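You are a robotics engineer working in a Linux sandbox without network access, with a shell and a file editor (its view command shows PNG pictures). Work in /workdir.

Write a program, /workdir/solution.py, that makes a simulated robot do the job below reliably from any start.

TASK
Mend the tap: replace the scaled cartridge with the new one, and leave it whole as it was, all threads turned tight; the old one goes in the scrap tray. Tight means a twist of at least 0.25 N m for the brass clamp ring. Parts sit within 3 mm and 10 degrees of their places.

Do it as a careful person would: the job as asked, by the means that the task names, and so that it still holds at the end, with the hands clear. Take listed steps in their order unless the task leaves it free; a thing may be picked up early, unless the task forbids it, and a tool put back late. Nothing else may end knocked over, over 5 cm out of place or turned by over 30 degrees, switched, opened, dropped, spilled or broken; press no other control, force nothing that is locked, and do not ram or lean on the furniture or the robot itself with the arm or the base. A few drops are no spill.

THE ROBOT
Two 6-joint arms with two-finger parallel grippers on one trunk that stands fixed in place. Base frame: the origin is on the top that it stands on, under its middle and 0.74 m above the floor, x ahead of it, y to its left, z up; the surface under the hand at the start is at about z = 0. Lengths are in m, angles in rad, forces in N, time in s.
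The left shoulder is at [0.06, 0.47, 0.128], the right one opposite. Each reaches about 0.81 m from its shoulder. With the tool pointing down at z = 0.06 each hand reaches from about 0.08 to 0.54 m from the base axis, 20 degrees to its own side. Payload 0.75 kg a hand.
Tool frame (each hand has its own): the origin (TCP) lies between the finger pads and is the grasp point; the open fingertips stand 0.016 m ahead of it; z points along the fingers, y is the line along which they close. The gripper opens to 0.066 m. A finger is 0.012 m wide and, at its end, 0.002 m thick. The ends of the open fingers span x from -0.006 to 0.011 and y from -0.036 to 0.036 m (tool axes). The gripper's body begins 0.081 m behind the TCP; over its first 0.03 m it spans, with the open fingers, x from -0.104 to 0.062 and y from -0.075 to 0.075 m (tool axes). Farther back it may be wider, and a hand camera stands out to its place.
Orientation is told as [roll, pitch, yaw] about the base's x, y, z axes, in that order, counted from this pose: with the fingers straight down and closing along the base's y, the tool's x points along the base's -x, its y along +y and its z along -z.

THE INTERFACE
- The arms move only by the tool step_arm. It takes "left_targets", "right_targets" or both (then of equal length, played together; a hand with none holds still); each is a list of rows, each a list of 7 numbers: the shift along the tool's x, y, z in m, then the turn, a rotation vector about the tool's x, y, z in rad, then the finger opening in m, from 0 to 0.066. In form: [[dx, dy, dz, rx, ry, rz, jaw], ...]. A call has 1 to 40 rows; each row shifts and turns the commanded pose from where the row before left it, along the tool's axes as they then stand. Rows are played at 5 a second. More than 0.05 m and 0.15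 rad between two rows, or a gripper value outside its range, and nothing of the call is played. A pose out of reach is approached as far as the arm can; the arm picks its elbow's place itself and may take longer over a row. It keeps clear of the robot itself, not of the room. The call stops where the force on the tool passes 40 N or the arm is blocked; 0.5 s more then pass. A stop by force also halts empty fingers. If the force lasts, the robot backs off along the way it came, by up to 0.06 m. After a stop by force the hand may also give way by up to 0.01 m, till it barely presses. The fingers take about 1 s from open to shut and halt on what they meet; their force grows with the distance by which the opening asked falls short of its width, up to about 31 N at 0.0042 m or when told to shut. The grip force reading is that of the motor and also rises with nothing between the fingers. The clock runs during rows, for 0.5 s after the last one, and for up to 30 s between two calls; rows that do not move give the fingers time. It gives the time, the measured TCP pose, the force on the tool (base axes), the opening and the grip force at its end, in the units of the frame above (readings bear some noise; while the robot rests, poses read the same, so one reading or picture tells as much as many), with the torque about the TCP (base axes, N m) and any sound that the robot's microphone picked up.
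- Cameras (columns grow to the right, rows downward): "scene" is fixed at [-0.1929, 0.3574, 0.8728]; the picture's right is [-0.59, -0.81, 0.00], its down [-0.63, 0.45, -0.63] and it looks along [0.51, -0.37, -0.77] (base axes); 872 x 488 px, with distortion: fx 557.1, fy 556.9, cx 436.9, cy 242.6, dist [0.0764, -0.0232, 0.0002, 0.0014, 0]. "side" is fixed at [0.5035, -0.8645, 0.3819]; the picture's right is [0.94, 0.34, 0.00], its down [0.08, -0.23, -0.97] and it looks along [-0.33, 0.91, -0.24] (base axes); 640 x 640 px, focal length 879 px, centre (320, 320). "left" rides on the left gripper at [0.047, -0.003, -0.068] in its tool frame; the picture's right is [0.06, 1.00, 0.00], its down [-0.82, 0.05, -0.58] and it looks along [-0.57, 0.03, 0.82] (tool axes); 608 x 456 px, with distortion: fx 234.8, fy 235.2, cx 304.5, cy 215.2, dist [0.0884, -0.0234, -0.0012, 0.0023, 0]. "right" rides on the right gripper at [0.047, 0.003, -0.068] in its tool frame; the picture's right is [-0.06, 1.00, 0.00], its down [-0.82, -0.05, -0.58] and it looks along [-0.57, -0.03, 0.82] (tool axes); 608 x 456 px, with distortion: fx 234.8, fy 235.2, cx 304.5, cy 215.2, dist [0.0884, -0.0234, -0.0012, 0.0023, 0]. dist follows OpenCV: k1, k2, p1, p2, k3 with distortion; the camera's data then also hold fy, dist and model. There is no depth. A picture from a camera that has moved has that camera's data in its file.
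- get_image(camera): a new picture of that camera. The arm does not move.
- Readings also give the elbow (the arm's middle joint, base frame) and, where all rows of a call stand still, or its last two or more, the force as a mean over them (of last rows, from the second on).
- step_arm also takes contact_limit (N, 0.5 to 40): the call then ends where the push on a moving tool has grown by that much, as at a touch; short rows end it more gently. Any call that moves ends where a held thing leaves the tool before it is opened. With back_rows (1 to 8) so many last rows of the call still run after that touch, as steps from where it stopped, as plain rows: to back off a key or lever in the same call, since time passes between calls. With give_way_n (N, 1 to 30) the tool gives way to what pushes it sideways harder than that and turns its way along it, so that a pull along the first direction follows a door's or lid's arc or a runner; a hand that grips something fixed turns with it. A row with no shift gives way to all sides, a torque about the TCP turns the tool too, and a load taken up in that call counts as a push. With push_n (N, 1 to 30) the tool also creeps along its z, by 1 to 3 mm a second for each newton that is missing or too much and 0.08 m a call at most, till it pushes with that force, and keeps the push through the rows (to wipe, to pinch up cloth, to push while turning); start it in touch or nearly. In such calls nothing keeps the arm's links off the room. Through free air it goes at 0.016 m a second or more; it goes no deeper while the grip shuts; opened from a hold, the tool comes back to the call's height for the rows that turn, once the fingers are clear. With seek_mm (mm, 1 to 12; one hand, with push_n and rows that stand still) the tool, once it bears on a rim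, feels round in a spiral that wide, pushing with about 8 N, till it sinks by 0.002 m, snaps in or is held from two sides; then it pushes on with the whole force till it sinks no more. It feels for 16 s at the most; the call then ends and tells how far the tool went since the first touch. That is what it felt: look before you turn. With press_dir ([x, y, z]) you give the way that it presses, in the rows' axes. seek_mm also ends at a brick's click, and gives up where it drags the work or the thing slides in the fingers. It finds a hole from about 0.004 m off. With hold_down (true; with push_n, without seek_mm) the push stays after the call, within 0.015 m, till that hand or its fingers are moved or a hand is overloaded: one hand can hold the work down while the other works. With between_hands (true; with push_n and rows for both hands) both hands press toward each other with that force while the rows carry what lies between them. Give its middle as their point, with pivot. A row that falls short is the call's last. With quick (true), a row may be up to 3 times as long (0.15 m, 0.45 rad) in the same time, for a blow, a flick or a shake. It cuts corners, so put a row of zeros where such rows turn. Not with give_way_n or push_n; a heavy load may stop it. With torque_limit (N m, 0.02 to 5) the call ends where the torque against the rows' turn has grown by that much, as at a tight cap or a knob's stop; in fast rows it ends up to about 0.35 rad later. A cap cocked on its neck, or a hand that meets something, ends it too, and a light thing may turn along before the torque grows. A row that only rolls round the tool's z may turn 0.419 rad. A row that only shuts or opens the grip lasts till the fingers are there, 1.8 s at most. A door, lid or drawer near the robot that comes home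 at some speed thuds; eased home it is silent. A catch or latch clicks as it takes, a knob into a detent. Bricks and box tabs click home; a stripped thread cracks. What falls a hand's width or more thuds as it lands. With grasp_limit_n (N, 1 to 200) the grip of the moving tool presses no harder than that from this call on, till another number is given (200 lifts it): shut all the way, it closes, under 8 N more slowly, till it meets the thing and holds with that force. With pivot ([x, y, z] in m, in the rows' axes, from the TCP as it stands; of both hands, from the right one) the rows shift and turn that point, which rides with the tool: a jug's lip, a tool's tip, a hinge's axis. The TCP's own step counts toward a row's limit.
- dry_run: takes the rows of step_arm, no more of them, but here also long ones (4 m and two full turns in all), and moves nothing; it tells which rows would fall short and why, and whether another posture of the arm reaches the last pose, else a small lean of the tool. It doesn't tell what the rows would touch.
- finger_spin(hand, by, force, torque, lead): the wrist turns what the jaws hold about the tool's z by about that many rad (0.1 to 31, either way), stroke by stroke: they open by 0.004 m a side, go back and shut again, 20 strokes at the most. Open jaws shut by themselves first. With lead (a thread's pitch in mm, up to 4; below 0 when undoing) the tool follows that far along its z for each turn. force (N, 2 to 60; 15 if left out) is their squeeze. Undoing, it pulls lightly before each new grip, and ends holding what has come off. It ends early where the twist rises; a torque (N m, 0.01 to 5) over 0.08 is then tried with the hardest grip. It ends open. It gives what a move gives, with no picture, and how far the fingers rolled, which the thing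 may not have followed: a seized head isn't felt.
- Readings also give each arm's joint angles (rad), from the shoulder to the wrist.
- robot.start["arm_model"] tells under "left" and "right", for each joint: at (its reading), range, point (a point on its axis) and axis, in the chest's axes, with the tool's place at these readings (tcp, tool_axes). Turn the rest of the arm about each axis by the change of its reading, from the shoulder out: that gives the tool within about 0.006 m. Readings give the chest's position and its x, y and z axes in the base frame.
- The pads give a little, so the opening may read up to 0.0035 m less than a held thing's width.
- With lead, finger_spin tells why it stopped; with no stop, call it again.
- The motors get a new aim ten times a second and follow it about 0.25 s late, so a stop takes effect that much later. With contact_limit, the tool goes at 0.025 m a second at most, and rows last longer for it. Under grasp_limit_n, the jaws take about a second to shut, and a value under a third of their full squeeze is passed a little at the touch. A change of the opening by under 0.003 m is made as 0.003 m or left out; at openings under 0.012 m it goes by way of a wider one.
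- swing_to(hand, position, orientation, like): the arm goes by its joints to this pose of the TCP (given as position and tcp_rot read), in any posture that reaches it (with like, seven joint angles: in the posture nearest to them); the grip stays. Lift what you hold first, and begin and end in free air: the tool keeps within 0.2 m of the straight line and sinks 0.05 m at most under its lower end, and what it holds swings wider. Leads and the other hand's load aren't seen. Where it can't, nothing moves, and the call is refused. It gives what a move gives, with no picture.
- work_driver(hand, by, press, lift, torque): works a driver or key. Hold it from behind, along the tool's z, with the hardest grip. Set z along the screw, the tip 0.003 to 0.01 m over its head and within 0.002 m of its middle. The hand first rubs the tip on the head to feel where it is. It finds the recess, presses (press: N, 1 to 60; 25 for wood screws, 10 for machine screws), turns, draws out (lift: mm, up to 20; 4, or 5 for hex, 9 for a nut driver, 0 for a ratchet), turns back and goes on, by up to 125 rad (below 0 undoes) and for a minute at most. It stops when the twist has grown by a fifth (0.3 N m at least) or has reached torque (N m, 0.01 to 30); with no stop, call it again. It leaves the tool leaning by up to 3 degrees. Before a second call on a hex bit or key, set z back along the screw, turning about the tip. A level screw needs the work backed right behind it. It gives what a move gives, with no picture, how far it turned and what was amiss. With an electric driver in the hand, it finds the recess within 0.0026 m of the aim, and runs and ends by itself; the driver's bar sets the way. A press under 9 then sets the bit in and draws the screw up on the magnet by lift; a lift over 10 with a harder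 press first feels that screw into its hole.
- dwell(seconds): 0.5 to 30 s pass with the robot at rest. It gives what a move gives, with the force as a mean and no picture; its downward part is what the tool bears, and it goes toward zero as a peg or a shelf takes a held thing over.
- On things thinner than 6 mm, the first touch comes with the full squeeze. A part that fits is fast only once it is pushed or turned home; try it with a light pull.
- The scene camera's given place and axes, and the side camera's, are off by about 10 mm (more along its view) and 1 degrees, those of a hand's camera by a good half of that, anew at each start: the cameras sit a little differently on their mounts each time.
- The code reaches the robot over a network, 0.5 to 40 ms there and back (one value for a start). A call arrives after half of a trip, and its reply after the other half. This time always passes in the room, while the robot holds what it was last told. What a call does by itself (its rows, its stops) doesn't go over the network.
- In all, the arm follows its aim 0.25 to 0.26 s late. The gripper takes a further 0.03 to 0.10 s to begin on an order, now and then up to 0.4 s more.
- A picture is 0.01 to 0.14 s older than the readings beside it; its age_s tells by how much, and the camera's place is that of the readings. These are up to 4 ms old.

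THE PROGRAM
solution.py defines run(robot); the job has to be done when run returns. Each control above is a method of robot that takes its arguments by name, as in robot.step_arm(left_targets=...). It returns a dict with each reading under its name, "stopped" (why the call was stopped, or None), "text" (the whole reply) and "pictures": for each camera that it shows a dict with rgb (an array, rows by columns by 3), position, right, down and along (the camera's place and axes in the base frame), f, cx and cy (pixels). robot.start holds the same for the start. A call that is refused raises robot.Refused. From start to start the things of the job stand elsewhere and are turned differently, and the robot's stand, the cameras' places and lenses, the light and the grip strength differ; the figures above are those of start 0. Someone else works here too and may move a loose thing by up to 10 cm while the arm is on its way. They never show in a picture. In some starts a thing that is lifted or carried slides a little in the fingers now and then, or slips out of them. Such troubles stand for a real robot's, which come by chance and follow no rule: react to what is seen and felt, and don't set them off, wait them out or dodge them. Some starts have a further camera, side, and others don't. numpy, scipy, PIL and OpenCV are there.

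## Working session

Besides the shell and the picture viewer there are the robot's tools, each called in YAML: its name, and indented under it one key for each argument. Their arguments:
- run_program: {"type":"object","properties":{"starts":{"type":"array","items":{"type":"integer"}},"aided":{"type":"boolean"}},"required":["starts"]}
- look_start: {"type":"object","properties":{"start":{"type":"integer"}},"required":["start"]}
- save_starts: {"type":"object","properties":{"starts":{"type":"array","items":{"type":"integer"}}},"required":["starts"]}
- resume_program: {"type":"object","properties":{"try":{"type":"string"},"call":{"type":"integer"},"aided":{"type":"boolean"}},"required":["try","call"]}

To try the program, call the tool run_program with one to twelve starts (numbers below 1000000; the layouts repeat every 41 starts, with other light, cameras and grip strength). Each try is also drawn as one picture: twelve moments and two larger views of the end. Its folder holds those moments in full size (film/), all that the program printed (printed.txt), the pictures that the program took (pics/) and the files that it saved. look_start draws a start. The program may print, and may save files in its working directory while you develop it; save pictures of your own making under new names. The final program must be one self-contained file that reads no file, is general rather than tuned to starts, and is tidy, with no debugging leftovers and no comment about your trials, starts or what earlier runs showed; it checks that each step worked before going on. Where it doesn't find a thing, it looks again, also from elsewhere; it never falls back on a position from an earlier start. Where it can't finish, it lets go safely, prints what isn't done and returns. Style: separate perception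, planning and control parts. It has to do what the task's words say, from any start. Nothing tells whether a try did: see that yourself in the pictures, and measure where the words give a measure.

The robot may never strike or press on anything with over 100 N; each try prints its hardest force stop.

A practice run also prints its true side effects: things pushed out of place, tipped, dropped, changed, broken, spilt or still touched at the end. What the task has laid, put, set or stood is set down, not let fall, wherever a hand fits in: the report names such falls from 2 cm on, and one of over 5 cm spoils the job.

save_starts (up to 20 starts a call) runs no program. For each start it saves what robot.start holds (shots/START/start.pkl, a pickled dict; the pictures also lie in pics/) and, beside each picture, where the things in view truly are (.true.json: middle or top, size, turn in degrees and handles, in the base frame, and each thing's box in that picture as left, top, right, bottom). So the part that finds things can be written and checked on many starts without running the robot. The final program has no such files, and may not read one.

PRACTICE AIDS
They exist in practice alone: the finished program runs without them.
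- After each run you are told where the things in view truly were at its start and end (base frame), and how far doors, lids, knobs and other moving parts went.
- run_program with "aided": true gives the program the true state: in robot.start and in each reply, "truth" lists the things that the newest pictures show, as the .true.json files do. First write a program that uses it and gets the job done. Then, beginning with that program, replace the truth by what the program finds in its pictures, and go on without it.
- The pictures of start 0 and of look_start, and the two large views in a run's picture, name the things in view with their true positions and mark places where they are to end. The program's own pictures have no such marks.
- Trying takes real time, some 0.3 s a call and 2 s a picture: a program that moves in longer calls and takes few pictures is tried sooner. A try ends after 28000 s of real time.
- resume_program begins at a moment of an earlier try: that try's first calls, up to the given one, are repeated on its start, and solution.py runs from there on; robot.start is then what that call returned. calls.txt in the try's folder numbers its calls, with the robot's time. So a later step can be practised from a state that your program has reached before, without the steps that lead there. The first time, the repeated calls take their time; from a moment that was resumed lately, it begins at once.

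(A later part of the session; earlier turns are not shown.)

```bash
cd /workdir && ls src dev && wc -l src/* && cat src/1_*.py src/2_*.py
```

```text
dev:
a1.py
a10.py
a2.py
a3.py
a4.py
a5.py
a6.py
a7.py
a8.py
a9.py
b.sh
b1.py
b2.py
brief.py
brk.py
c1.py
c10.py
c11.py
c2.py
c3.py
c4.py
c5.py
c6.py
c7.py
c8.py
c9.py
calib.pkl
calls.py
cam.py
cases.py
d1.py
d2.py
d3.py
dbg.py
devlib.py
e1.py
e2.py
e3.py
e4.py
e5.py
e6.py
e7.py
e8.py
e9.py
ed1.py
f1.py
f2.py
f3.py
f4.py
f5.py
finger.pkl
g1.py
g2.py
g3.py
g4.py
h1.py
i1.py
i2.py
inj.py
j1.py
j2.py
k1.py
k10.py
k2.py
k3.py
k4.py
k5.py
k6.py
k7.py
k8.py
k9.py
kin.py
lay.py
m1.py
m2.py
m3.py
mk.py
moves.py
new_tail.py
off.py
p0.py
plot.py
raw.py
rec.sh
sheet.py
src_v019
src_v025
src_v026
src_v026b
sub.py
tile.py
trace.py
view.py
xlib.py

src:
1_geometry.py
2_shapes.py
3_perception.py
4_planning.py
5_control.py
6_task.py
   210 src/1_geometry.py
   303 src/2_shapes.py
   583 src/3_perception.py
   290 src/4_planning.py
   688 src/5_control.py
    40 src/6_task.py
  2114 total
"""Mend a mixer tap: swap its scaled cartridge for the new one and put it together again.

The file has five parts: geometry, the shapes of the things, perception, planning and control.
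The job at the end strings them together. Poses are 4 x 4 matrices in the base frame.
"""
from collections import namedtuple
from contextlib import suppress
from copy import copy
from functools import cache
from itertools import product

import cv2
import numpy as np
from scipy.spatial import ConvexHull, KDTree
from scipy.spatial.transform import Rotation

MM = 0.001
DEG = np.pi / 180
X, Y, Z = np.eye(3)


class Trouble(Exception):
    """A step did not come off."""


class NoWay(Trouble):
    """No motion can be planned that does what is wanted."""


# ---------------------------------------------------------------------------------------------
# Geometry
# ---------------------------------------------------------------------------------------------

def rotation(vector):
    return cv2.Rodrigues(np.asarray(vector, float))[0]


def rotation_vector(matrix):
    return Rotation.from_matrix(matrix).as_rotvec()


def frame(position=(0, 0, 0), axes=np.eye(3)):
    pose = np.eye(4)
    pose[:3, :3], pose[:3, 3] = axes, position
    return pose


def frame_of_axes(position, axes):
    """The pose with these roughly orthogonal x, y and z axes."""
    u, _, v = np.linalg.svd(np.transpose(axes))
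    return frame(position, u @ v)


def inverse(pose):
    return frame(-pose[:3, :3].T @ pose[:3, 3], pose[:3, :3].T)


def transform(pose, points):
    return points @ pose[:3, :3].T + pose[:3, 3]


def motion(twist):
    """The pose for a shift and a rotation vector, given as six numbers."""
    return frame(twist[:3], rotation(twist[3:]))


def twist_of(pose):
    return np.r_[pose[:3, 3], rotation_vector(pose[:3, :3])]


def turn(vector, point=(0, 0, 0)):
    """The rotation about an axis through a point."""
    axes = rotation(vector)
    return frame(point - axes @ point, axes)


def raised(pose, height):
    return frame(height * Z) @ pose


def between(start, end, share):
    swing = rotation_vector(start[:3, :3].T @ end[:3, :3])
    return frame(start[:3, 3] + share * (end[:3, 3] - start[:3, 3]),
                 start[:3, :3] @ rotation(share * swing))


def upright(position, yaw=0.0):
    return frame(position, rotation(yaw * Z))


def yaw_of(pose):
    return np.arctan2(pose[1, 0] - pose[0, 1], pose[0, 0] + pose[1, 1])


def lean_of(pose):
    """The angle between the pose's z axis and straight up."""
    return np.arccos(np.clip(pose[2, 2], -1, 1))


def wrapped(angle):
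    return (angle + np.pi) % (2 * np.pi) - np.pi


def dot(first, second):
    return np.einsum('...i,...i', first, second)


def norm(vectors):
    return np.sqrt(dot(vectors, vectors))


def unit(vectors):
    return vectors / np.maximum(norm(vectors), 1e-12)[..., None]


def jacobian(function, size):
    """The value of a function at zero and its derivative there."""
    value = function(np.zeros(size))
    return value, np.stack([(function(step) - value) / 1e-6 for step in np.eye(size) * 1e-6], -1)


# The table as a grid of cells.
CELL = 4 * MM
CORNER = np.array([-0.2, -0.8])
GRID = np.dstack(np.meshgrid(CORNER[0] + CELL * np.arange(250), CORNER[1] + CELL * np.arange(400), 0, indexing='ij')).squeeze()


def cells_of(points):
    return tuple(np.clip(np.int32((points[..., axis] - CORNER[axis]) / CELL + 0.5), 0, GRID.shape[axis] - 1)
                 for axis in (0, 1))


def widened(grid, distance):
    size = 2 * round(distance / CELL) + 1
    return cv2.dilate(np.float32(grid), cv2.getStructuringElement(cv2.MORPH_ELLIPSE, (size, size)))


def footprint(points):
    """The cells under the hull of some points."""
    cells = np.zeros(GRID.shape[:2], np.uint8)
    return cv2.fillConvexPoly(cells, cv2.convexHull(np.column_stack(cells_of(points)[::-1])), 1) > 0


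def depth_in(region):
    """For each cell, how far it lies inside the region."""
    return CELL * cv2.distanceTransform(np.uint8(region), cv2.DIST_L2, 5)


HAND_DOWN = frame(axes=np.diag([-1.0, 1.0, -1.0]))


class Kinematics:
    """A waist, two links in a vertical plane and a wrist whose three axes meet."""

    def __init__(self, model, chest):
        self.used = [i for i, axis in enumerate(model['axis']) if norm(axis) > 0.5]
        self.points = transform(chest, np.array(model['point'])[self.used])
        self.axes = unit(np.array(model['axis'])[self.used] @ chest[:3, :3].T)
        self.limits = np.array(model['range'])[self.used]
        self.tool = chest @ frame_of_axes(model['tcp'], model['tool_axes'])
        self.rest = np.array(model['at'])[self.used]
        straight = np.r_[self.rest[:3], 0, 0, 0]
        self.tool, self.points, self.axes = self.chain(straight)
        self.rest = straight
        self.shoulder = self.points[1]
        self.wrist_in_tool = transform(inverse(self.tool), self.points[4])
        self.links = norm(self.points[[2, 4]] - self.points[[1, 2]])
        across = unit(np.cross(Z, self.points[4] - self.shoulder))
        self.senses = np.sign([self.axes[0] @ Z, -self.axes[1] @ across, -self.axes[2] @ across])
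        self.rest_angles = self._arm_angles(self.points[4])
        self.wrist_frame = frame_of_axes(
            (0, 0, 0), [self.axes[3], self.axes[4], np.cross(self.axes[3], self.axes[4])])[:3, :3]
        self.roll_sense = np.sign(self.axes[3] @ self.axes[5])

    def chain(self, joints):
        """The tool's pose, and a point and the direction of each joint's axis."""
        pose, points, axes = np.eye(4), [], []
        for point, axis, angle in zip(self.points, self.axes, joints - self.rest):
            points.append(transform(pose, point))
            axes.append(pose[:3, :3] @ axis)
            pose = pose @ turn(axis * angle, point)
        return pose @ self.tool, np.array(points), np.array(axes)

    def forward(self, joints):
        return self.chain(joints)[0]

    def levers(self, joints):
        """How the tool's position changes with each joint, one row a joint."""
        pose, points, axes = self.chain(joints)
        return np.cross(axes, pose[:3, 3] - points)

    def _arm_angles(self, wrist):
        offset = wrist - self.shoulder
        upper, fore = self.links
        span = min(norm(offset), upper + fore)
        at_shoulder = np.arccos(np.clip((upper**2 + span**2 - fore**2) / (2 * upper * span), -1, 1))
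        at_elbow = np.arccos(np.clip((upper**2 + fore**2 - span**2) / (2 * upper * fore), -1, 1))
        rise = np.arctan2(offset[2], norm(offset[:2]))
        return self.senses * [np.arctan2(offset[1], offset[0]), rise + at_shoulder, at_elbow]

    def inverse(self, pose):
        """Joint angles for the pose with the elbow up; beyond reach, the elbow is straight."""
        arm = self.rest[:3] + self._arm_angles(transform(pose, self.wrist_in_tool)) - self.rest_angles
        arm[0] = wrapped(arm[0])
        carried = np.eye(3)
        for axis, angle in zip(self.axes, arm - self.rest[:3]):
            carried = carried @ rotation(axis * angle)
        m = self.wrist_frame.T @ carried.T @ pose[:3, :3] @ self.tool[:3, :3].T @ self.wrist_frame
        return np.r_[arm, np.arctan2(m[1, 0], -m[2, 0]), np.arccos(np.clip(m[0, 0], -1, 1)),
                     self.roll_sense * np.arctan2(m[0, 1], m[0, 2])]


# ---------------------------------------------------------------------------------------------
# Shapes: each thing is a few convex solids whose edges can be looked for in a picture
# ---------------------------------------------------------------------------------------------

# How a solid's colour differs from its surroundings, in red, green and blue.
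ANY = np.zeros(3)
DARK = -np.ones(3) / np.sqrt(3)
BLUE = np.array([-1.0, 0.0, 1.0]) / np.sqrt(2)
BRASS = np.array([1.0, 1.0, -2.0]) / np.sqrt(6)
RED = np.array([2.0, -1.0, -1.0]) / np.sqrt(6)

# How far a thing may be from where it is believed to be.
CLOSE, NEARBY, FAR, ANYWHERE = 0.02, 0.14, 0.3, 2.0


class Outline(namedtuple('Outline', 'points normals tints depths')):
    """Points on edges, each with the way out of its solid and that solid's tint and depth."""

    def only(self, chosen):
        return Outline(*(field[chosen] for field in self))


class Solid:
    """A convex solid. One that is not traced only hides what lies behind it."""

    def __init__(self, vertices, tint=ANY, creases=False, traced=True):
        self.vertices, self.tint, self.creases, self.traced = np.array(vertices, float), tint, creases, traced
        hull = ConvexHull(self.vertices)
        self.triangles = self.vertices[hull.simplices]
        self.planes = np.unique(hull.equations.round(7), axis=0)
        face, corner = np.nonzero(hull.neighbors > np.arange(len(hull.neighbors))[:, None])
        faces = hull.equations[np.c_[face, hull.neighbors[face, corner]]]
        ends = self.triangles[face[:, None], (corner[:, None] + [1, 2]) % 3]
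        bend = dot(faces[:, 0, :3], faces[:, 1, :3])
        real = bend < 1 - 1e-7
        self.faces, self.ends, self.sharp = faces[real], ends[real], creases & (bend[real] < 0.92)
        self.depth = np.sort(np.ptp(self.vertices, axis=0))[1] / 2

    def outline(self, eye):
        """Evenly spread points on the silhouette and the creases, as seen from the eye."""
        facing = self.faces[..., :3] @ eye + self.faces[..., 3] > 0
        rim = facing[:, 0] != facing[:, 1]
        edges = np.flatnonzero(rim | (facing[:, 0] & self.sharp))
        rays = unit(self.ends[edges] - eye)
        run = np.r_[0, np.cumsum(norm(rays[:, 0] - rays[:, 1]))]
        count = int(np.clip(run[-1] / 0.02, 10, 130))
        place = np.interp((np.arange(count) + 0.5) / count * run[-1], run, np.arange(len(run)))
        edge = edges[place.astype(int)]
        start, step = self.ends[edge, 0], self.ends[edge, 1] - self.ends[edge, 0]
        points = start + step * (place % 1)[:, None]
        normals = unit(np.cross(step, points - eye))
        normals *= np.sign(np.sum(normals * (points - self.vertices.mean(0)), 1))[:, None]
        return Outline(points, normals, np.outer(rim[edge], self.tint), np.full(count, self.depth))

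    def hides(self, points, eye):
        near = points + 1.5 * MM * unit(eye - points)
        here = near @ self.planes[:, :3].T + self.planes[:, 3] - 0.3 * MM
        there = self.planes[:, :3] @ eye + self.planes[:, 3] - 0.3 * MM
        crossing = here / np.where(here == there, 1e-9, here - there)
        enter = np.where(here > 0, np.where(there > 0, 2, crossing), 0).max(1)
        leave = np.where((here <= 0) & (there > 0), crossing, 1).min(1)
        return enter < leave


def outline_of(shape, eye):
    """The edge points of a list of solids that the eye can see."""
    pieces = {index: solid.outline(eye) for index, solid in enumerate(shape) if solid.traced}
    owners = np.repeat(list(pieces), [len(piece.points) for piece in pieces.values()])
    outline = Outline(*map(np.concatenate, zip(*pieces.values())))
    hidden = np.any([solid.hides(outline.points, eye) & (owners != index) for index, solid in enumerate(shape)], 0)
    return outline.only(~hidden)


def turned(profile, centre=(0, 0), **style):
    """A solid of revolution; the profile lists radius and height in mm."""
    angles = np.arange(40) * np.pi / 20
    return Solid([(MM * (centre[0] + r * np.cos(a)), MM * (centre[1] + r * np.sin(a)), MM * z)
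                  for r, z in profile for a in angles], **style)


def disc(radius, height, **style):
    return turned([(radius, height - 0.1), (radius, height)], **style)


def block(xs, ys, zs, **style):
    """A box; the bounds are in mm."""
    return Solid(MM * np.array(list(product(xs, ys, zs))), **style)


def placed(shape, pose, traced=True):
    return [Solid(transform(pose, solid.vertices), solid.tint, solid.creases, solid.traced and traced)
            for solid in shape]


def skin_of(shape, spacing=6 * MM):
    """Points all over the surface of a list of solids."""
    points = []
    for triangle in np.vstack([solid.triangles for solid in shape]):
        count = int(norm(triangle - triangle[[1, 2, 0]]).max() / spacing) + 1
        a, b = np.triu_indices(count + 1)
        points.append(np.c_[a, b - a, count - b] / count @ triangle)
    points = np.vstack(points)
    spread = np.unique(np.round(points / spacing), axis=0, return_index=True)[1]
    return np.vstack([points[spread], *(solid.vertices for solid in shape)])


class Thing:
    """A thing that lies flat on the table, and where it is believed to be.

    Its first solid is its main body. Its doubt is how far off it may be; 0 once seen from close by.
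    """
    leeway = (10, 10, 1), (0.3, 0.3, 15)          # how far it may be from a rough guess, in mm and degrees

    def __init__(self, name, shape, tint, bulk=None, most_turn=180):
        self.name, self.shape, self.tint, self.bulk, self.most_turn = name, shape, tint, bulk or shape, most_turn
        self.skin = skin_of(self.bulk)
        self.middle = (shape[0].vertices.min(0) + shape[0].vertices.max(0)) / 2
        self.radius, self.heart = shape[0].vertices[:, 1].max(), (self.skin.min(0) + self.skin.max(0)) / 2
        self.pose, self.doubt = None, ANYWHERE

    @property
    def centre(self):
        return transform(self.pose, self.middle)

    def attitudes(self):
        """The ways in which it may be turned, in rough steps."""
        yaw = 0 if self.pose is None else yaw_of(self.pose)
        return [turn((yaw + step * DEG) * Z) for step in range(-self.most_turn, self.most_turn + 1, 30)]

    def resting(self, attitude):
        """The pose at which it lies on the table in this attitude, with its main body over the origin."""
        return frame(-np.r_[transform(attitude, self.middle)[:2], transform(attitude, self.skin)[:, 2].min()]) @ attitude


class Part(Thing):
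    """A part of the tap, with a round body; its frame lies in the middle of its underside.

    Given in mm are its seat's height, how far above that it starts to slide on and is well on,
    and the heights at which the fingers pinch it on the table and on the tap. The forces, in N,
    are the most that it takes to slide it on and to pull it off. The tilts, in degrees, are those
    in which it can be laid down; the first is best. Its sites are other places to pinch it.
    """
    leeway = (8, 8, 5), (10, 10, 12)

    def __init__(self, name, shape, tint, seat, slide, holds, forces, tilts, sites):
        super().__init__(name, shape, tint)
        self.seat, self.sites, self.is_long = frame(seat * MM * Z), sites, norm(self.heart[:2]) > self.radius
        self.entry, self.well_on = np.multiply(slide, MM)
        self.table_hold, self.tap_hold = np.multiply(holds, MM)
        self.drag, self.pull = forces
        self.rests = [self.resting(turn(np.multiply(tilt, DEG))) for tilt in tilts]

    def attitudes(self):
        if self.is_long:
            return [turn(yaw * DEG * Z) @ frame(axes=rest[:3, :3]) for rest in self.rests for yaw in range(0, 360, 9)]
        return [turn(rotation(heading * DEG * Z) @ X * tilt * DEG)
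                for tilt, step in zip(range(0, 181, 30), (360, 60, 36, 30, 36, 60, 360)) for heading in range(0, 360, step)]

    def fall(self):
        """Takes the part to have landed somewhere round the place below it."""
        self.pose, self.doubt = frame(self.centre * [1, 1, 0]) @ self.rests[0], NEARBY


Site = namedtuple('Site', 'pose width')           # a place to pinch; the fingers close along its y axis


def flats(centre, axis, widths):
    """The sites across a four-sided bar that runs along the y or z axis, given in mm."""
    return [Site(frame(np.multiply(centre, MM)) @ turn(quarter * np.pi / 2 * axis) @ turn(np.pi / 2 * Z), widths[quarter % 2] * MM)
            for quarter in range(4)]


def end_faces(solid):
    """The sites from end to end of a round solid, close to its wall."""
    radius, _, height = solid.vertices.max(0)
    return [Site(turn(azimuth * DEG * Z) @ frame((radius - 10 * MM, 0, height / 2)) @ turn(side * np.pi / 2 * X), height)
            for azimuth in range(0, 360, 30) for side in (-1, 1)]


# The tap's frame lies on the table under its axis; the slot is at +x and the spout at -y.
PLATE = block((-80, 80), (-75, 75), (4, 12), tint=DARK)
TAP_BODY = [turned([(30.5, 12), (30.5, 98)], traced=False), block((-20, 20), (-118, 0), (38, 73), traced=False)]
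NECK = [turned([(22.5, 98), (22.5, 110)], creases=True), disc(18, 110.1)]

DOTS = [disc(2.5, 24.5, centre=(-6, 0), tint=RED), disc(2.5, 24.5, centre=(6, 0), tint=BLUE)]
DOT_SPACING = 12 * MM
LEVER = [turned([(21, 0), (21, 20), (18.3, 23.1)], creases=True), *DOTS,
         block((-4.75, 4.75), (-4.75, 4.75), (0, 0.1), tint=DARK),
         Solid(MM * np.array([(side * x, y, z) for x, z in ((8.5, 15), (10.5, 17), (10.5, 22.5), (8.5, 24.5))
                              for side in (-1, 1) for y in (-100, -19)]))]
DOME = [turned([(28.8, 0)] + [(16.8 + 12 * np.cos(a), 28 + 10 * np.sin(a)) for a in np.arange(0, 91, 15) * DEG]),
        disc(28.8, 29), disc(14.4, 38.1), disc(26, 0)]
RING = [turned([(25, 0), (25, 24)], creases=True), disc(11.7, 24.1), disc(21, 0)]
BOARD = [block((-60, 60), (-60, 60), (0, 8), tint=BRASS)]
TRAY = [block((-75, 75), (-60, 60), (0, 35), tint=RED)]
TRAY_FLOOR = 4 * MM
TRAY_SHELL = [block((-75, 75), (-60, 60), (0, 4)),
              *(block((side * 71, side * 75), (-60, 60), (0, 35)) for side in (-1, 1)),
              *(block((-75, 75), (side * 56, side * 60), (0, 35)) for side in (-1, 1))]


def cartridge(tint):
    """Body, collar, square stem and the lug that goes into the tap's slot."""
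    return [turned([(17.5, 0), (17.5, 37.8)], tint=tint, creases=True),
            turned([(11.5, 37.8), (11.5, 49)], creases=True),
            block((-4.25, 4.25), (-4.25, 4.25), (49, 67.8), tint=BRASS, creases=True),
            block((17, 20.5), (-4, 4), (19, 36), tint=tint, creases=True)]


DOTS_ON_TAP = 162.5 * MM * Z
WHOLE_TAP = [PLATE, *TAP_BODY, turned([(30, 98), (30, 136)], traced=False),
             turned([(22, 136), (22, 162)], traced=False),
             block((-15, 15), (-102, 0), (151, 162), traced=False), *placed(DOTS, frame(138 * MM * Z))]

# One finger's silhouette in the tool frame, counted from its gripping face: a point far up the
# back, the two corners of the tip, and a point far up the face.
FINGER = MM * np.array([[15.6, 17.3, -19.6], [8.9, 0.2, 16.1], [-1.0, -0.2, 14.9], [-25.1, 6.6, -49.8]])
OPEN = 66 * MM
PINCH = MM * np.array([2, 0, 8])                  # where the pads hold best


@cache
def hand_skin(opening):
    """Points on the fingers, the gripper's body, the camera and the wrist, in the tool frame."""
    fingers = [Solid(MM * np.array([(x, side * (opening / MM / 2 + y), z)
                                    for xs, ys, z in (((-4, 10), (0, 3), 16), ((-15, 17), (0, 18), -20),
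                                                      ((-30, 28), (0, 32), -55), ((-30, 28), (0, 32), -81))
                                    for x in xs for y in ys])) for side in (-1, 1)]
    body = Solid(MM * np.array([(x, side * y, z) for x, y in ((-104, 30), (-40, 75), (40, 75), (62, 30))
                                for side in (-1, 1) for z in (-81, -140)]))
    camera, wrist = block((35, 62), (-22, 22), (-81, -62)), block((-40, 40), (-40, 40), (-240, -140))
    return np.vstack([skin_of(fingers, 7 * MM), skin_of([body, camera, wrist], 14 * MM)])


class Bench:
    """The things of the job and what is known of them."""

    def __init__(self):
        self.tap = Thing('tap', [PLATE, *TAP_BODY, *NECK], DARK, most_turn=30)
        self.tray = Thing('scrap tray', TRAY, RED, bulk=TRAY_SHELL)
        self.board = Thing('board', BOARD, BRASS)
        standing, lying, inverted = (0, 0, 0), (90, 0, 0), (180, 0, 0)
        handle = [site for y in (-35, -50, -70, -90) for site in flats((0, y, 19.5), Y, (21, 9))]
        stem = flats((0, 0, 59), Z, (8.5, 8.5))
        self.lever = Part('lever', LEVER, ANY, 138, (14, 7), (12, 12), (4, 24),
                          [(10.5, 0, 0), (0, 90, 0), (0, -90, 0), inverted], handle + end_faces(LEVER[0]))
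        self.dome = Part('dome', DOME, ANY, 98, (27, 7), (16, 16), (4, 24), [standing, lying, inverted], end_faces(DOME[0]))
        self.ring = Part('clamp ring', RING, BRASS, 101, (12, 7), (13, 13), (4, 8), [standing, lying, inverted], end_faces(RING[0]))
        self.old, self.new = (Part(name, cartridge(tint), tint, 84, (26, 18), (22, 37), (20, 28), [standing, lying], stem)
                              for name, tint in (('scaled cartridge', ANY), ('new cartridge', BLUE)))
        self.parts = [self.new, self.old, self.ring, self.dome, self.lever]
        self.things = [self.tap, self.tray, self.board, *self.parts]
        self.riders = []                          # the parts that sit squarely on the tap
        self.clear = np.zeros(GRID.shape[:2], bool)   # the cells of the table that hold nothing unknown
        self.shoulders = []
        self.snags = []                           # the tool's poses at which a grip went wrong

    def seat(self, part):
        return self.tap.pose @ part.seat

    def height_of(self, part):
        """How far the part is above its seat."""
        return (part.pose - self.seat(part))[2, 3]

    def is_on_tap(self, part):
        """Whether the part stands squarely on the tap's axis, slid on at least a little."""
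        offset = inverse(self.seat(part)) @ part.pose
        return norm(offset[:2, 3]) < 6 * MM and -6 * MM < offset[2, 3] < part.entry - 2 * MM and lean_of(offset) < 8 * DEG

    def is_in_tray(self, part):
        return np.all(np.abs(transform(inverse(self.tray.pose), part.centre)) < TRAY[0].vertices.max(0))

    def put_on_tap(self, part):
        """Counts the part among the riders; once it is well on, it can only sit squarely."""
        if self.height_of(part) < part.well_on:
            part.pose = self.seat(part) @ upright(max(self.height_of(part), 0) * Z, yaw_of(inverse(self.tap.pose) @ part.pose))
        self.riders.append(part)

    def put_whole_tap(self, pose):
        self.tap.pose, self.tap.doubt = pose, 0
        self.riders = [self.old, self.ring, self.dome, self.lever]
        for part in self.riders:
            part.pose, part.doubt = self.seat(part), 0

    def move(self, thing, pose):
        for part in self.riders if thing is self.tap else []:
            part.pose = pose @ inverse(thing.pose) @ part.pose
        thing.pose = pose

    def floor(self):
        """For each cell, the height at which a part would lie there."""
        heights = np.zeros(GRID.shape[:2])
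        for thing, solid in ((self.board, BOARD[0]), (self.tray, TRAY_SHELL[0]), (self.tap, PLATE)):
            if thing.pose is not None:
                heights[footprint(transform(thing.pose, solid.vertices))] = solid.vertices[:, 2].max()
        return heights

    def tap_shape(self):
        """The tap with the parts on it."""
        return self.tap.shape + [solid for part in self.riders
                                 for solid in placed(part.shape, inverse(self.tap.pose) @ part.pose)]
```

```bash
cd /workdir && cat src/4_*.py
```

```text
# ---------------------------------------------------------------------------------------------
# Planning
# ---------------------------------------------------------------------------------------------

ROW_TIME = 0.2
LEAST_BEND = 0.3                                  # of the elbow
JOINT_MARGIN = 6 * DEG
TRUNK, SHOULDER = 0.03, 0.09                      # their radii
MEETING = np.array([0.22, 0, 0.3])                # where one hand passes a part to the other
LOW_TRAVEL = 0.085                                # above any loose part
TALL = 0.28


def in_reach(kinematics, pose, bend=LEAST_BEND):
    joints = kinematics.inverse(pose)
    low, high = kinematics.limits.T
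    return (joints[2] > bend and abs(joints[3]) < 110 * DEG and joints[4] > 20 * DEG
            and np.all((joints > low + JOINT_MARGIN) & (joints < high - JOINT_MARGIN)))


def outward(kinematics, point):
    """The level direction from the shoulder to the point."""
    return unit((point - kinematics.shoulder) * [1, 1, 0])


def hand_pose(kinematics, point, lean=0.0, roll=0.0, sideways=0.0, in_tool=(0, 0, 0)):
    """The tool's pose with a point of its own frame at the given point.

    The fingers point down, leaning away from the shoulder and sideways, and the wrist is rolled
    anticlockwise from its middle.
    """
    out = outward(kinematics, point)
    axes = (rotation(np.arctan2(out[1], out[0]) * Z) @ rotation(sideways * X) @ rotation(-lean * Y)
            @ rotation(roll * Z) @ HAND_DOWN[:3, :3])
    return frame(point - axes @ in_tool, axes)


def leaned_into_reach(kinematics, pose, point=None, bend=LEAST_BEND):
    """The pose, leaned outward about a point no more than the arm needs to reach it."""
    point = pose[:3, 3] if point is None else point
    axis = np.cross(outward(kinematics, point), Z)
    for lean in np.arange(0, 80, 2) * DEG:
        leaned = turn(axis * lean, point) @ pose
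        if kinematics.inverse(leaned)[2] > bend:
            return leaned
    raise NoWay('a place is out of reach')


def path_between(kinematics, start, end, speed):
    """Joint angles, row by row, along a straight line; the wrist rolls within its range."""
    first, last = (kinematics.forward(np.r_[joints[:5], 0]) for joints in (start, end))
    step = twist_of(inverse(first) @ last)
    count = int(max(norm(step[:3]) / (speed * ROW_TIME), (norm(step[3:]) + abs(end[5] - start[5])) / 0.11)) + 1
    even = np.arange(1, count + 1) / count
    shares = (even + even**2 * (3 - 2 * even)) / 2
    return [np.r_[kinematics.inverse(between(first, last, share))[:5], start[5] + share * (end[5] - start[5])]
            for share in shares]


def rest_pose(kinematics):
    return next(vantage_points(kinematics, 0))


def vantage_points(kinematics, attempt):
    """Poses high over the arm's half of the table; other ones for each attempt."""
    side = np.sign(kinematics.shoulder[1])
    for y, lean, roll in ((0.42, 0, 0), (0.42, 0, 110), (0.42, 0, -110), (0.17, 0, -110), (0.17, 25, 0), (0.17, 0, 110)):
        point = np.array([0.255 - 0.03 * attempt, side * (y + 0.03 * attempt), 0.32])
        yield leaned_into_reach(kinematics, hand_pose(kinematics, point, lean * DEG, side * (roll + 25 * attempt) * DEG))


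def views_of_tap(kinematics, tap, attempt):
    """Poses from which the camera sees the lever's dots and the plate, with the wrist well varied."""
    point = transform(tap, 0.11 * Z)
    for lean, sideways, roll in DEG * np.array([
            (0, 0, -120), (15, 0, -60), (10, 18, -20), (0, 0, 20), (10, -18, 60), (0, 0, 110), (20, 10, 145),
            (15, 15, 80), (-10, -10, 0), (10, -15, -40), (10, 15, -90), (15, -10, -145),
            (20, -15, 120), (0, 10, 45), (20, 5, -110), (0, -10, -75)]):
        pose = hand_pose(kinematics, point, lean, roll * (1 - 0.1 * attempt), sideways, in_tool=MM * np.array([12, 0, 135]))
        yield leaned_into_reach(kinematics, pose, point, bend=0.45)


def views_of(kinematics, relief, point, distance, twist):
    """Poses with the point in clear view beyond the fingertips, from five sides."""
    leans = np.array([0, 20, -20, 40, -40]) * DEG
    ways = sorted(product(np.arange(0, 0.2, 0.015), leans, leans), key=lambda way: way[0] + 0.15 * np.hypot(*way[1:]))
    for roll in np.arange(-2, 3) * 70 * DEG + twist:
        for extra, lean, sideways in ways:
            pose = hand_pose(kinematics, point, lean, roll, sideways, in_tool=(0.01, 0, distance + extra))
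            pose = leaned_into_reach(kinematics, pose, point)
            if in_reach(kinematics, pose) and relief.gap(kinematics, pose, hand_skin(OPEN), wide=True) > 0.015:
                yield pose
                break


def backed_off(kinematics, tool, distance=45 * MM):
    return leaned_into_reach(kinematics, tool @ frame(-distance * Z))


def peeking(kinematics, relief, tool, height):
    """The tool raised and set aside, so that the camera sees past its load to the place below."""
    for shift in (45 * MM, 30 * MM, 15 * MM, 0):
        pose = leaned_into_reach(kinematics, frame(height * Z - shift * unit(tool[:3, 0] * [1, 1, 0])) @ tool)
        if relief.gap(kinematics, pose, hand_skin(OPEN), wide=True) > 0.005:
            break
    return pose


class Relief:
    """How high each cell of the table is built up. Unknown things are taken to be tall, and to lean back."""

    def __init__(self, bench, leave_out=None):
        front = np.maximum.accumulate(np.where(bench.clear, GRID[..., 0], -1), axis=0)
        heights = np.where(bench.clear, 0, widened(np.minimum(1.7 * (GRID[..., 0] - front), TALL), 12 * MM))
        heights[norm(GRID) < TRUNK] = 1
        for shoulder in bench.shoulders:
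            heights[norm((GRID - shoulder)[..., :2]) < SHOULDER] = TALL
        for thing in bench.things:
            if thing.pose is not None and thing is not leave_out:
                points = transform(thing.pose, thing.skin)
                np.maximum.at(heights, cells_of(points), points[:, 2])
        self.exact = cv2.morphologyEx(heights, cv2.MORPH_CLOSE, None)
        self.wide, self.snags = widened(self.exact, 12 * MM), bench.snags

    def gap(self, kinematics, tool, points, wide=False):
        """How far the forearm and these points of the tool frame stay above everything."""
        joints = kinematics.chain(kinematics.inverse(tool))[1]
        points = np.vstack([transform(tool, points), np.linspace(joints[2], joints[4], 20) - 0.05 * Z])
        return np.min(points[:, 2] - (self.wide if wide else self.exact)[cells_of(points)])


# How the hand travels: its speed, how far it stays above the table and above things, and its
# rise in a row. A load is carried slowly and no higher than it has to be.
Gait = namedtuple('Gait', 'speed height margin climb')
EMPTY, LADEN = Gait(0.12, LOW_TRAVEL, 12 * MM, 0), Gait(0.06, 0, 18 * MM, 16 * MM)


def route(kinematics, relief, start, goal, points, gait):
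    """Poses, a row apart, from above the start to above the goal, that keep these points of the tool frame clear."""
    def lack(pose):
        return max(gait.height - transform(pose, points)[:, 2].min(),
                   gait.margin - relief.gap(kinematics, pose, points, wide=True))

    low, high = sorted([start[2, 3], goal[2, 3]])
    ends = [kinematics.inverse(raised(pose, low - pose[2, 3])) for pose in (start, goal)]
    track = list(map(kinematics.forward, [ends[0], *path_between(kinematics, *ends, gait.speed)]))
    rows = np.arange(len(track))
    slopes = gait.climb * np.maximum(np.abs(rows - rows[:, None]) - 1, 0)
    for detour in np.outer((0, 0.05, 0.1), np.sin(np.pi * rows / rows[-1])):
        needs = np.r_[start[2, 3], np.zeros(len(rows) - 2), goal[2, 3]]
        with suppress(NoWay):
            while needs.max() < high + 0.32:
                heights = np.max(needs - slopes, 1)
                way = [leaned_into_reach(kinematics, frame((ahead, 0, height - pose[2, 3])) @ pose)
                       for pose, ahead, height in zip(track, detour, heights)]
                lacks = np.array(list(map(lack, way)))
                if lacks.max() <= 0:
                    return way
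                needs = np.where(lacks > 0, heights + lacks + 2 * MM, needs)
    raise NoWay('there is no clear way')


class Grip(namedtuple('Grip', 'cost pose width spare', defaults=[18 * MM])):
    """The tool's pose in a part's frame, the part's width there, and how much wider the fingers open."""

    @property
    def opening(self):
        return min(OPEN, self.width + self.spare)

    @property
    def skin(self):
        return hand_skin(self.opening)


# A goal is a pose for a part with its cost; a plan adds the grip and all the costs of the way.
Goal = namedtuple('Goal', 'cost pose')
Plan = namedtuple('Plan', 'cost grip pose')


def cheapest(options):
    return min(options, key=lambda option: option.cost, default=Plan(np.inf, None, None))


def grips_at(part, site, cost):
    """The grips from all round a site."""
    for pitch in np.arange(-180, 180, 10) * DEG:
        pose = site.pose @ turn(pitch * Y) @ HAND_DOWN @ frame(-PINCH)
        x, y, z = transform(inverse(pose), part.skin).T
        bulge = np.abs(y[(np.abs(x - PINCH[0]) < 11 * MM) & (z < 17 * MM)]).max() - site.width / 2
        if bulge < 4 * MM and z.min() > -55 * MM:
            yield Grip(cost + (bulge > 0.5 * MM) + 8 * max(x.max() - part.radius, 0) + 3 * np.abs(y).max(), pose, site.width)


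@cache
def body_grips(part, hold):
    return [grip for azimuth in np.arange(0, 360, 15) * DEG
            for grip in grips_at(part, Site(upright(hold * Z, azimuth), 2 * part.radius), 0)]


@cache
def all_grips(part):
    """All the ways to grip a part; each also with the mere fingertips and little room to spare."""
    grips = [grip for hold in sorted({part.table_hold, part.tap_hold}) for grip in body_grips(part, hold)]
    grips += [grip for site in part.sites for grip in grips_at(part, site, 2 + 30 * norm(site.pose[:3, 3] - part.heart))]
    return grips + [Grip(grip.cost + 1.5, grip.pose @ frame(-4 * MM * Z), grip.width, 9 * MM) for grip in grips]


def slant(tool):
    """The cost of the tool's lean; it counts double where the fingers do not close level."""
    return (lean_of(tool @ HAND_DOWN)**2 + tool[2, 1]**2) / (30 * DEG)**2


def strain(kinematics, relief, tool, points):
    """The cost of holding the tool there; it is infinite out of reach or too close to something."""
    if not (in_reach(kinematics, tool) and in_reach(kinematics, raised(tool, 35 * MM))
            and relief.gap(kinematics, tool, points) > 1.5 * MM):
        return np.inf
    snags = sum(norm(twist_of(inverse(tool) @ snag) * np.repeat([25, 1], 3)) < 0.5 for snag in relief.snags)
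    cramped = relief.gap(kinematics, tool, points, wide=True) < 0
    return slant(tool) + 0.06 * kinematics.inverse(tool)[5]**2 + 0.5 * cramped + snags


def plan_delivery(kinematics, relief, grip, goals, most_lean=np.pi, bound=np.inf):
    """The cheapest goal for a part in this grip; those that cannot beat the bound are passed over."""
    best = cheapest([])
    for cost, pose in goals:
        if lean_of(pose @ grip.pose @ HAND_DOWN) <= most_lean and cost + slant(pose @ grip.pose) < min(best.cost, bound, 20):
            best = cheapest([best, Plan(cost + strain(kinematics, relief, pose @ grip.pose, grip.skin), grip, pose)])
    return best


def plan_pick(kinematics, relief, part, grips, sequel):
    """The cheapest grip on the part where it lies. The sequel gives the cost of what follows, up to a bound."""
    best = cheapest([])
    for grip in sorted(grips, key=lambda grip: grip.cost + slant(part.pose @ grip.pose)):
        if grip.cost + slant(part.pose @ grip.pose) >= min(best.cost, 10):
            break
        cost = grip.cost + strain(kinematics, relief, part.pose @ grip.pose, grip.skin)
        if cost < best.cost:
            best = cheapest([best, Plan(cost + sequel(grip, best.cost - cost), grip, part.pose)])
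    return best


def plan_handover(giver, taker, part, held):
    """A pose in mid-air at which the taker gets a grip on the part that can stand it up."""
    hand, across = KDTree(transform(held.pose, held.skin)), unit(taker.shoulder - giver.shoulder)
    best = cheapest([])
    for grip in body_grips(part, part.table_hold):
        cost = grip.cost + slant(part.rests[0] @ grip.pose)
        if cost > 3 or hand.query(transform(grip.pose, grip.skin))[0].min() < 9 * MM:
            continue
        facing = Rotation.align_vectors([across], [(held.pose - grip.pose)[:3, 2]])[0].as_matrix()
        for spin in np.arange(0, 360, 15) * DEG:
            pose = frame(MEETING, rotation(spin * across) @ facing) @ frame(-part.middle)
            hands = (giver, pose @ held.pose), (taker, pose @ grip.pose)
            total = cost + 0.15 * sum(slant(tool) for _, tool in hands)
            if total < best.cost and all(in_reach(arm, tool @ frame(-back * Z)) for arm, tool in hands for back in (0, 0.1)):
                best = Plan(total, grip, pose)
    return best


def spun_round(point, pose):
    return [upright(point, yaw) @ pose for yaw in np.arange(0, 360, 30) * DEG]


def parking_goals(kinematics, relief, part, rests, wish):
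    """Ways to lay the part on the table with room all round it, close to a wished place."""
    room, headroom = depth_in(relief.exact < 2 * MM), depth_in(relief.exact < LOW_TRAVEL)
    span = norm((GRID - kinematics.shoulder)[..., :2])
    handy = (span > 0.2) & (span < 0.5) & (GRID[..., 0] > 0.08) & (norm(GRID) > 0.16)
    costs = np.where(handy, 50 * np.maximum(0.065 - room, 0) + 30 * np.maximum(0.12 - headroom, 0)
                     + 5 * norm(GRID - wish), np.inf)
    goals = []
    for _ in range(4):
        cell = np.unravel_index(np.argmin(costs), costs.shape)
        goals += [Goal(costs[cell] + 6 * (rank > 0), pose)
                  for rank, rest in enumerate(rests) for pose in spun_round(GRID[cell], rest)
                  if room[cells_of(transform(pose, part.skin))].min() > 0.02]
        costs[norm(GRID - GRID[cell]) < 0.05] = np.inf
    return goals


def hops():
    """Level offsets at which to try a fit, the nearest first."""
    yield np.zeros(3)
    for radius, count in ((1.4 * MM, 6), (2.8 * MM, 10)):
        for angle in np.arange(count) * 2 * np.pi / count:
            yield radius * rotation(angle * Z) @ X
```

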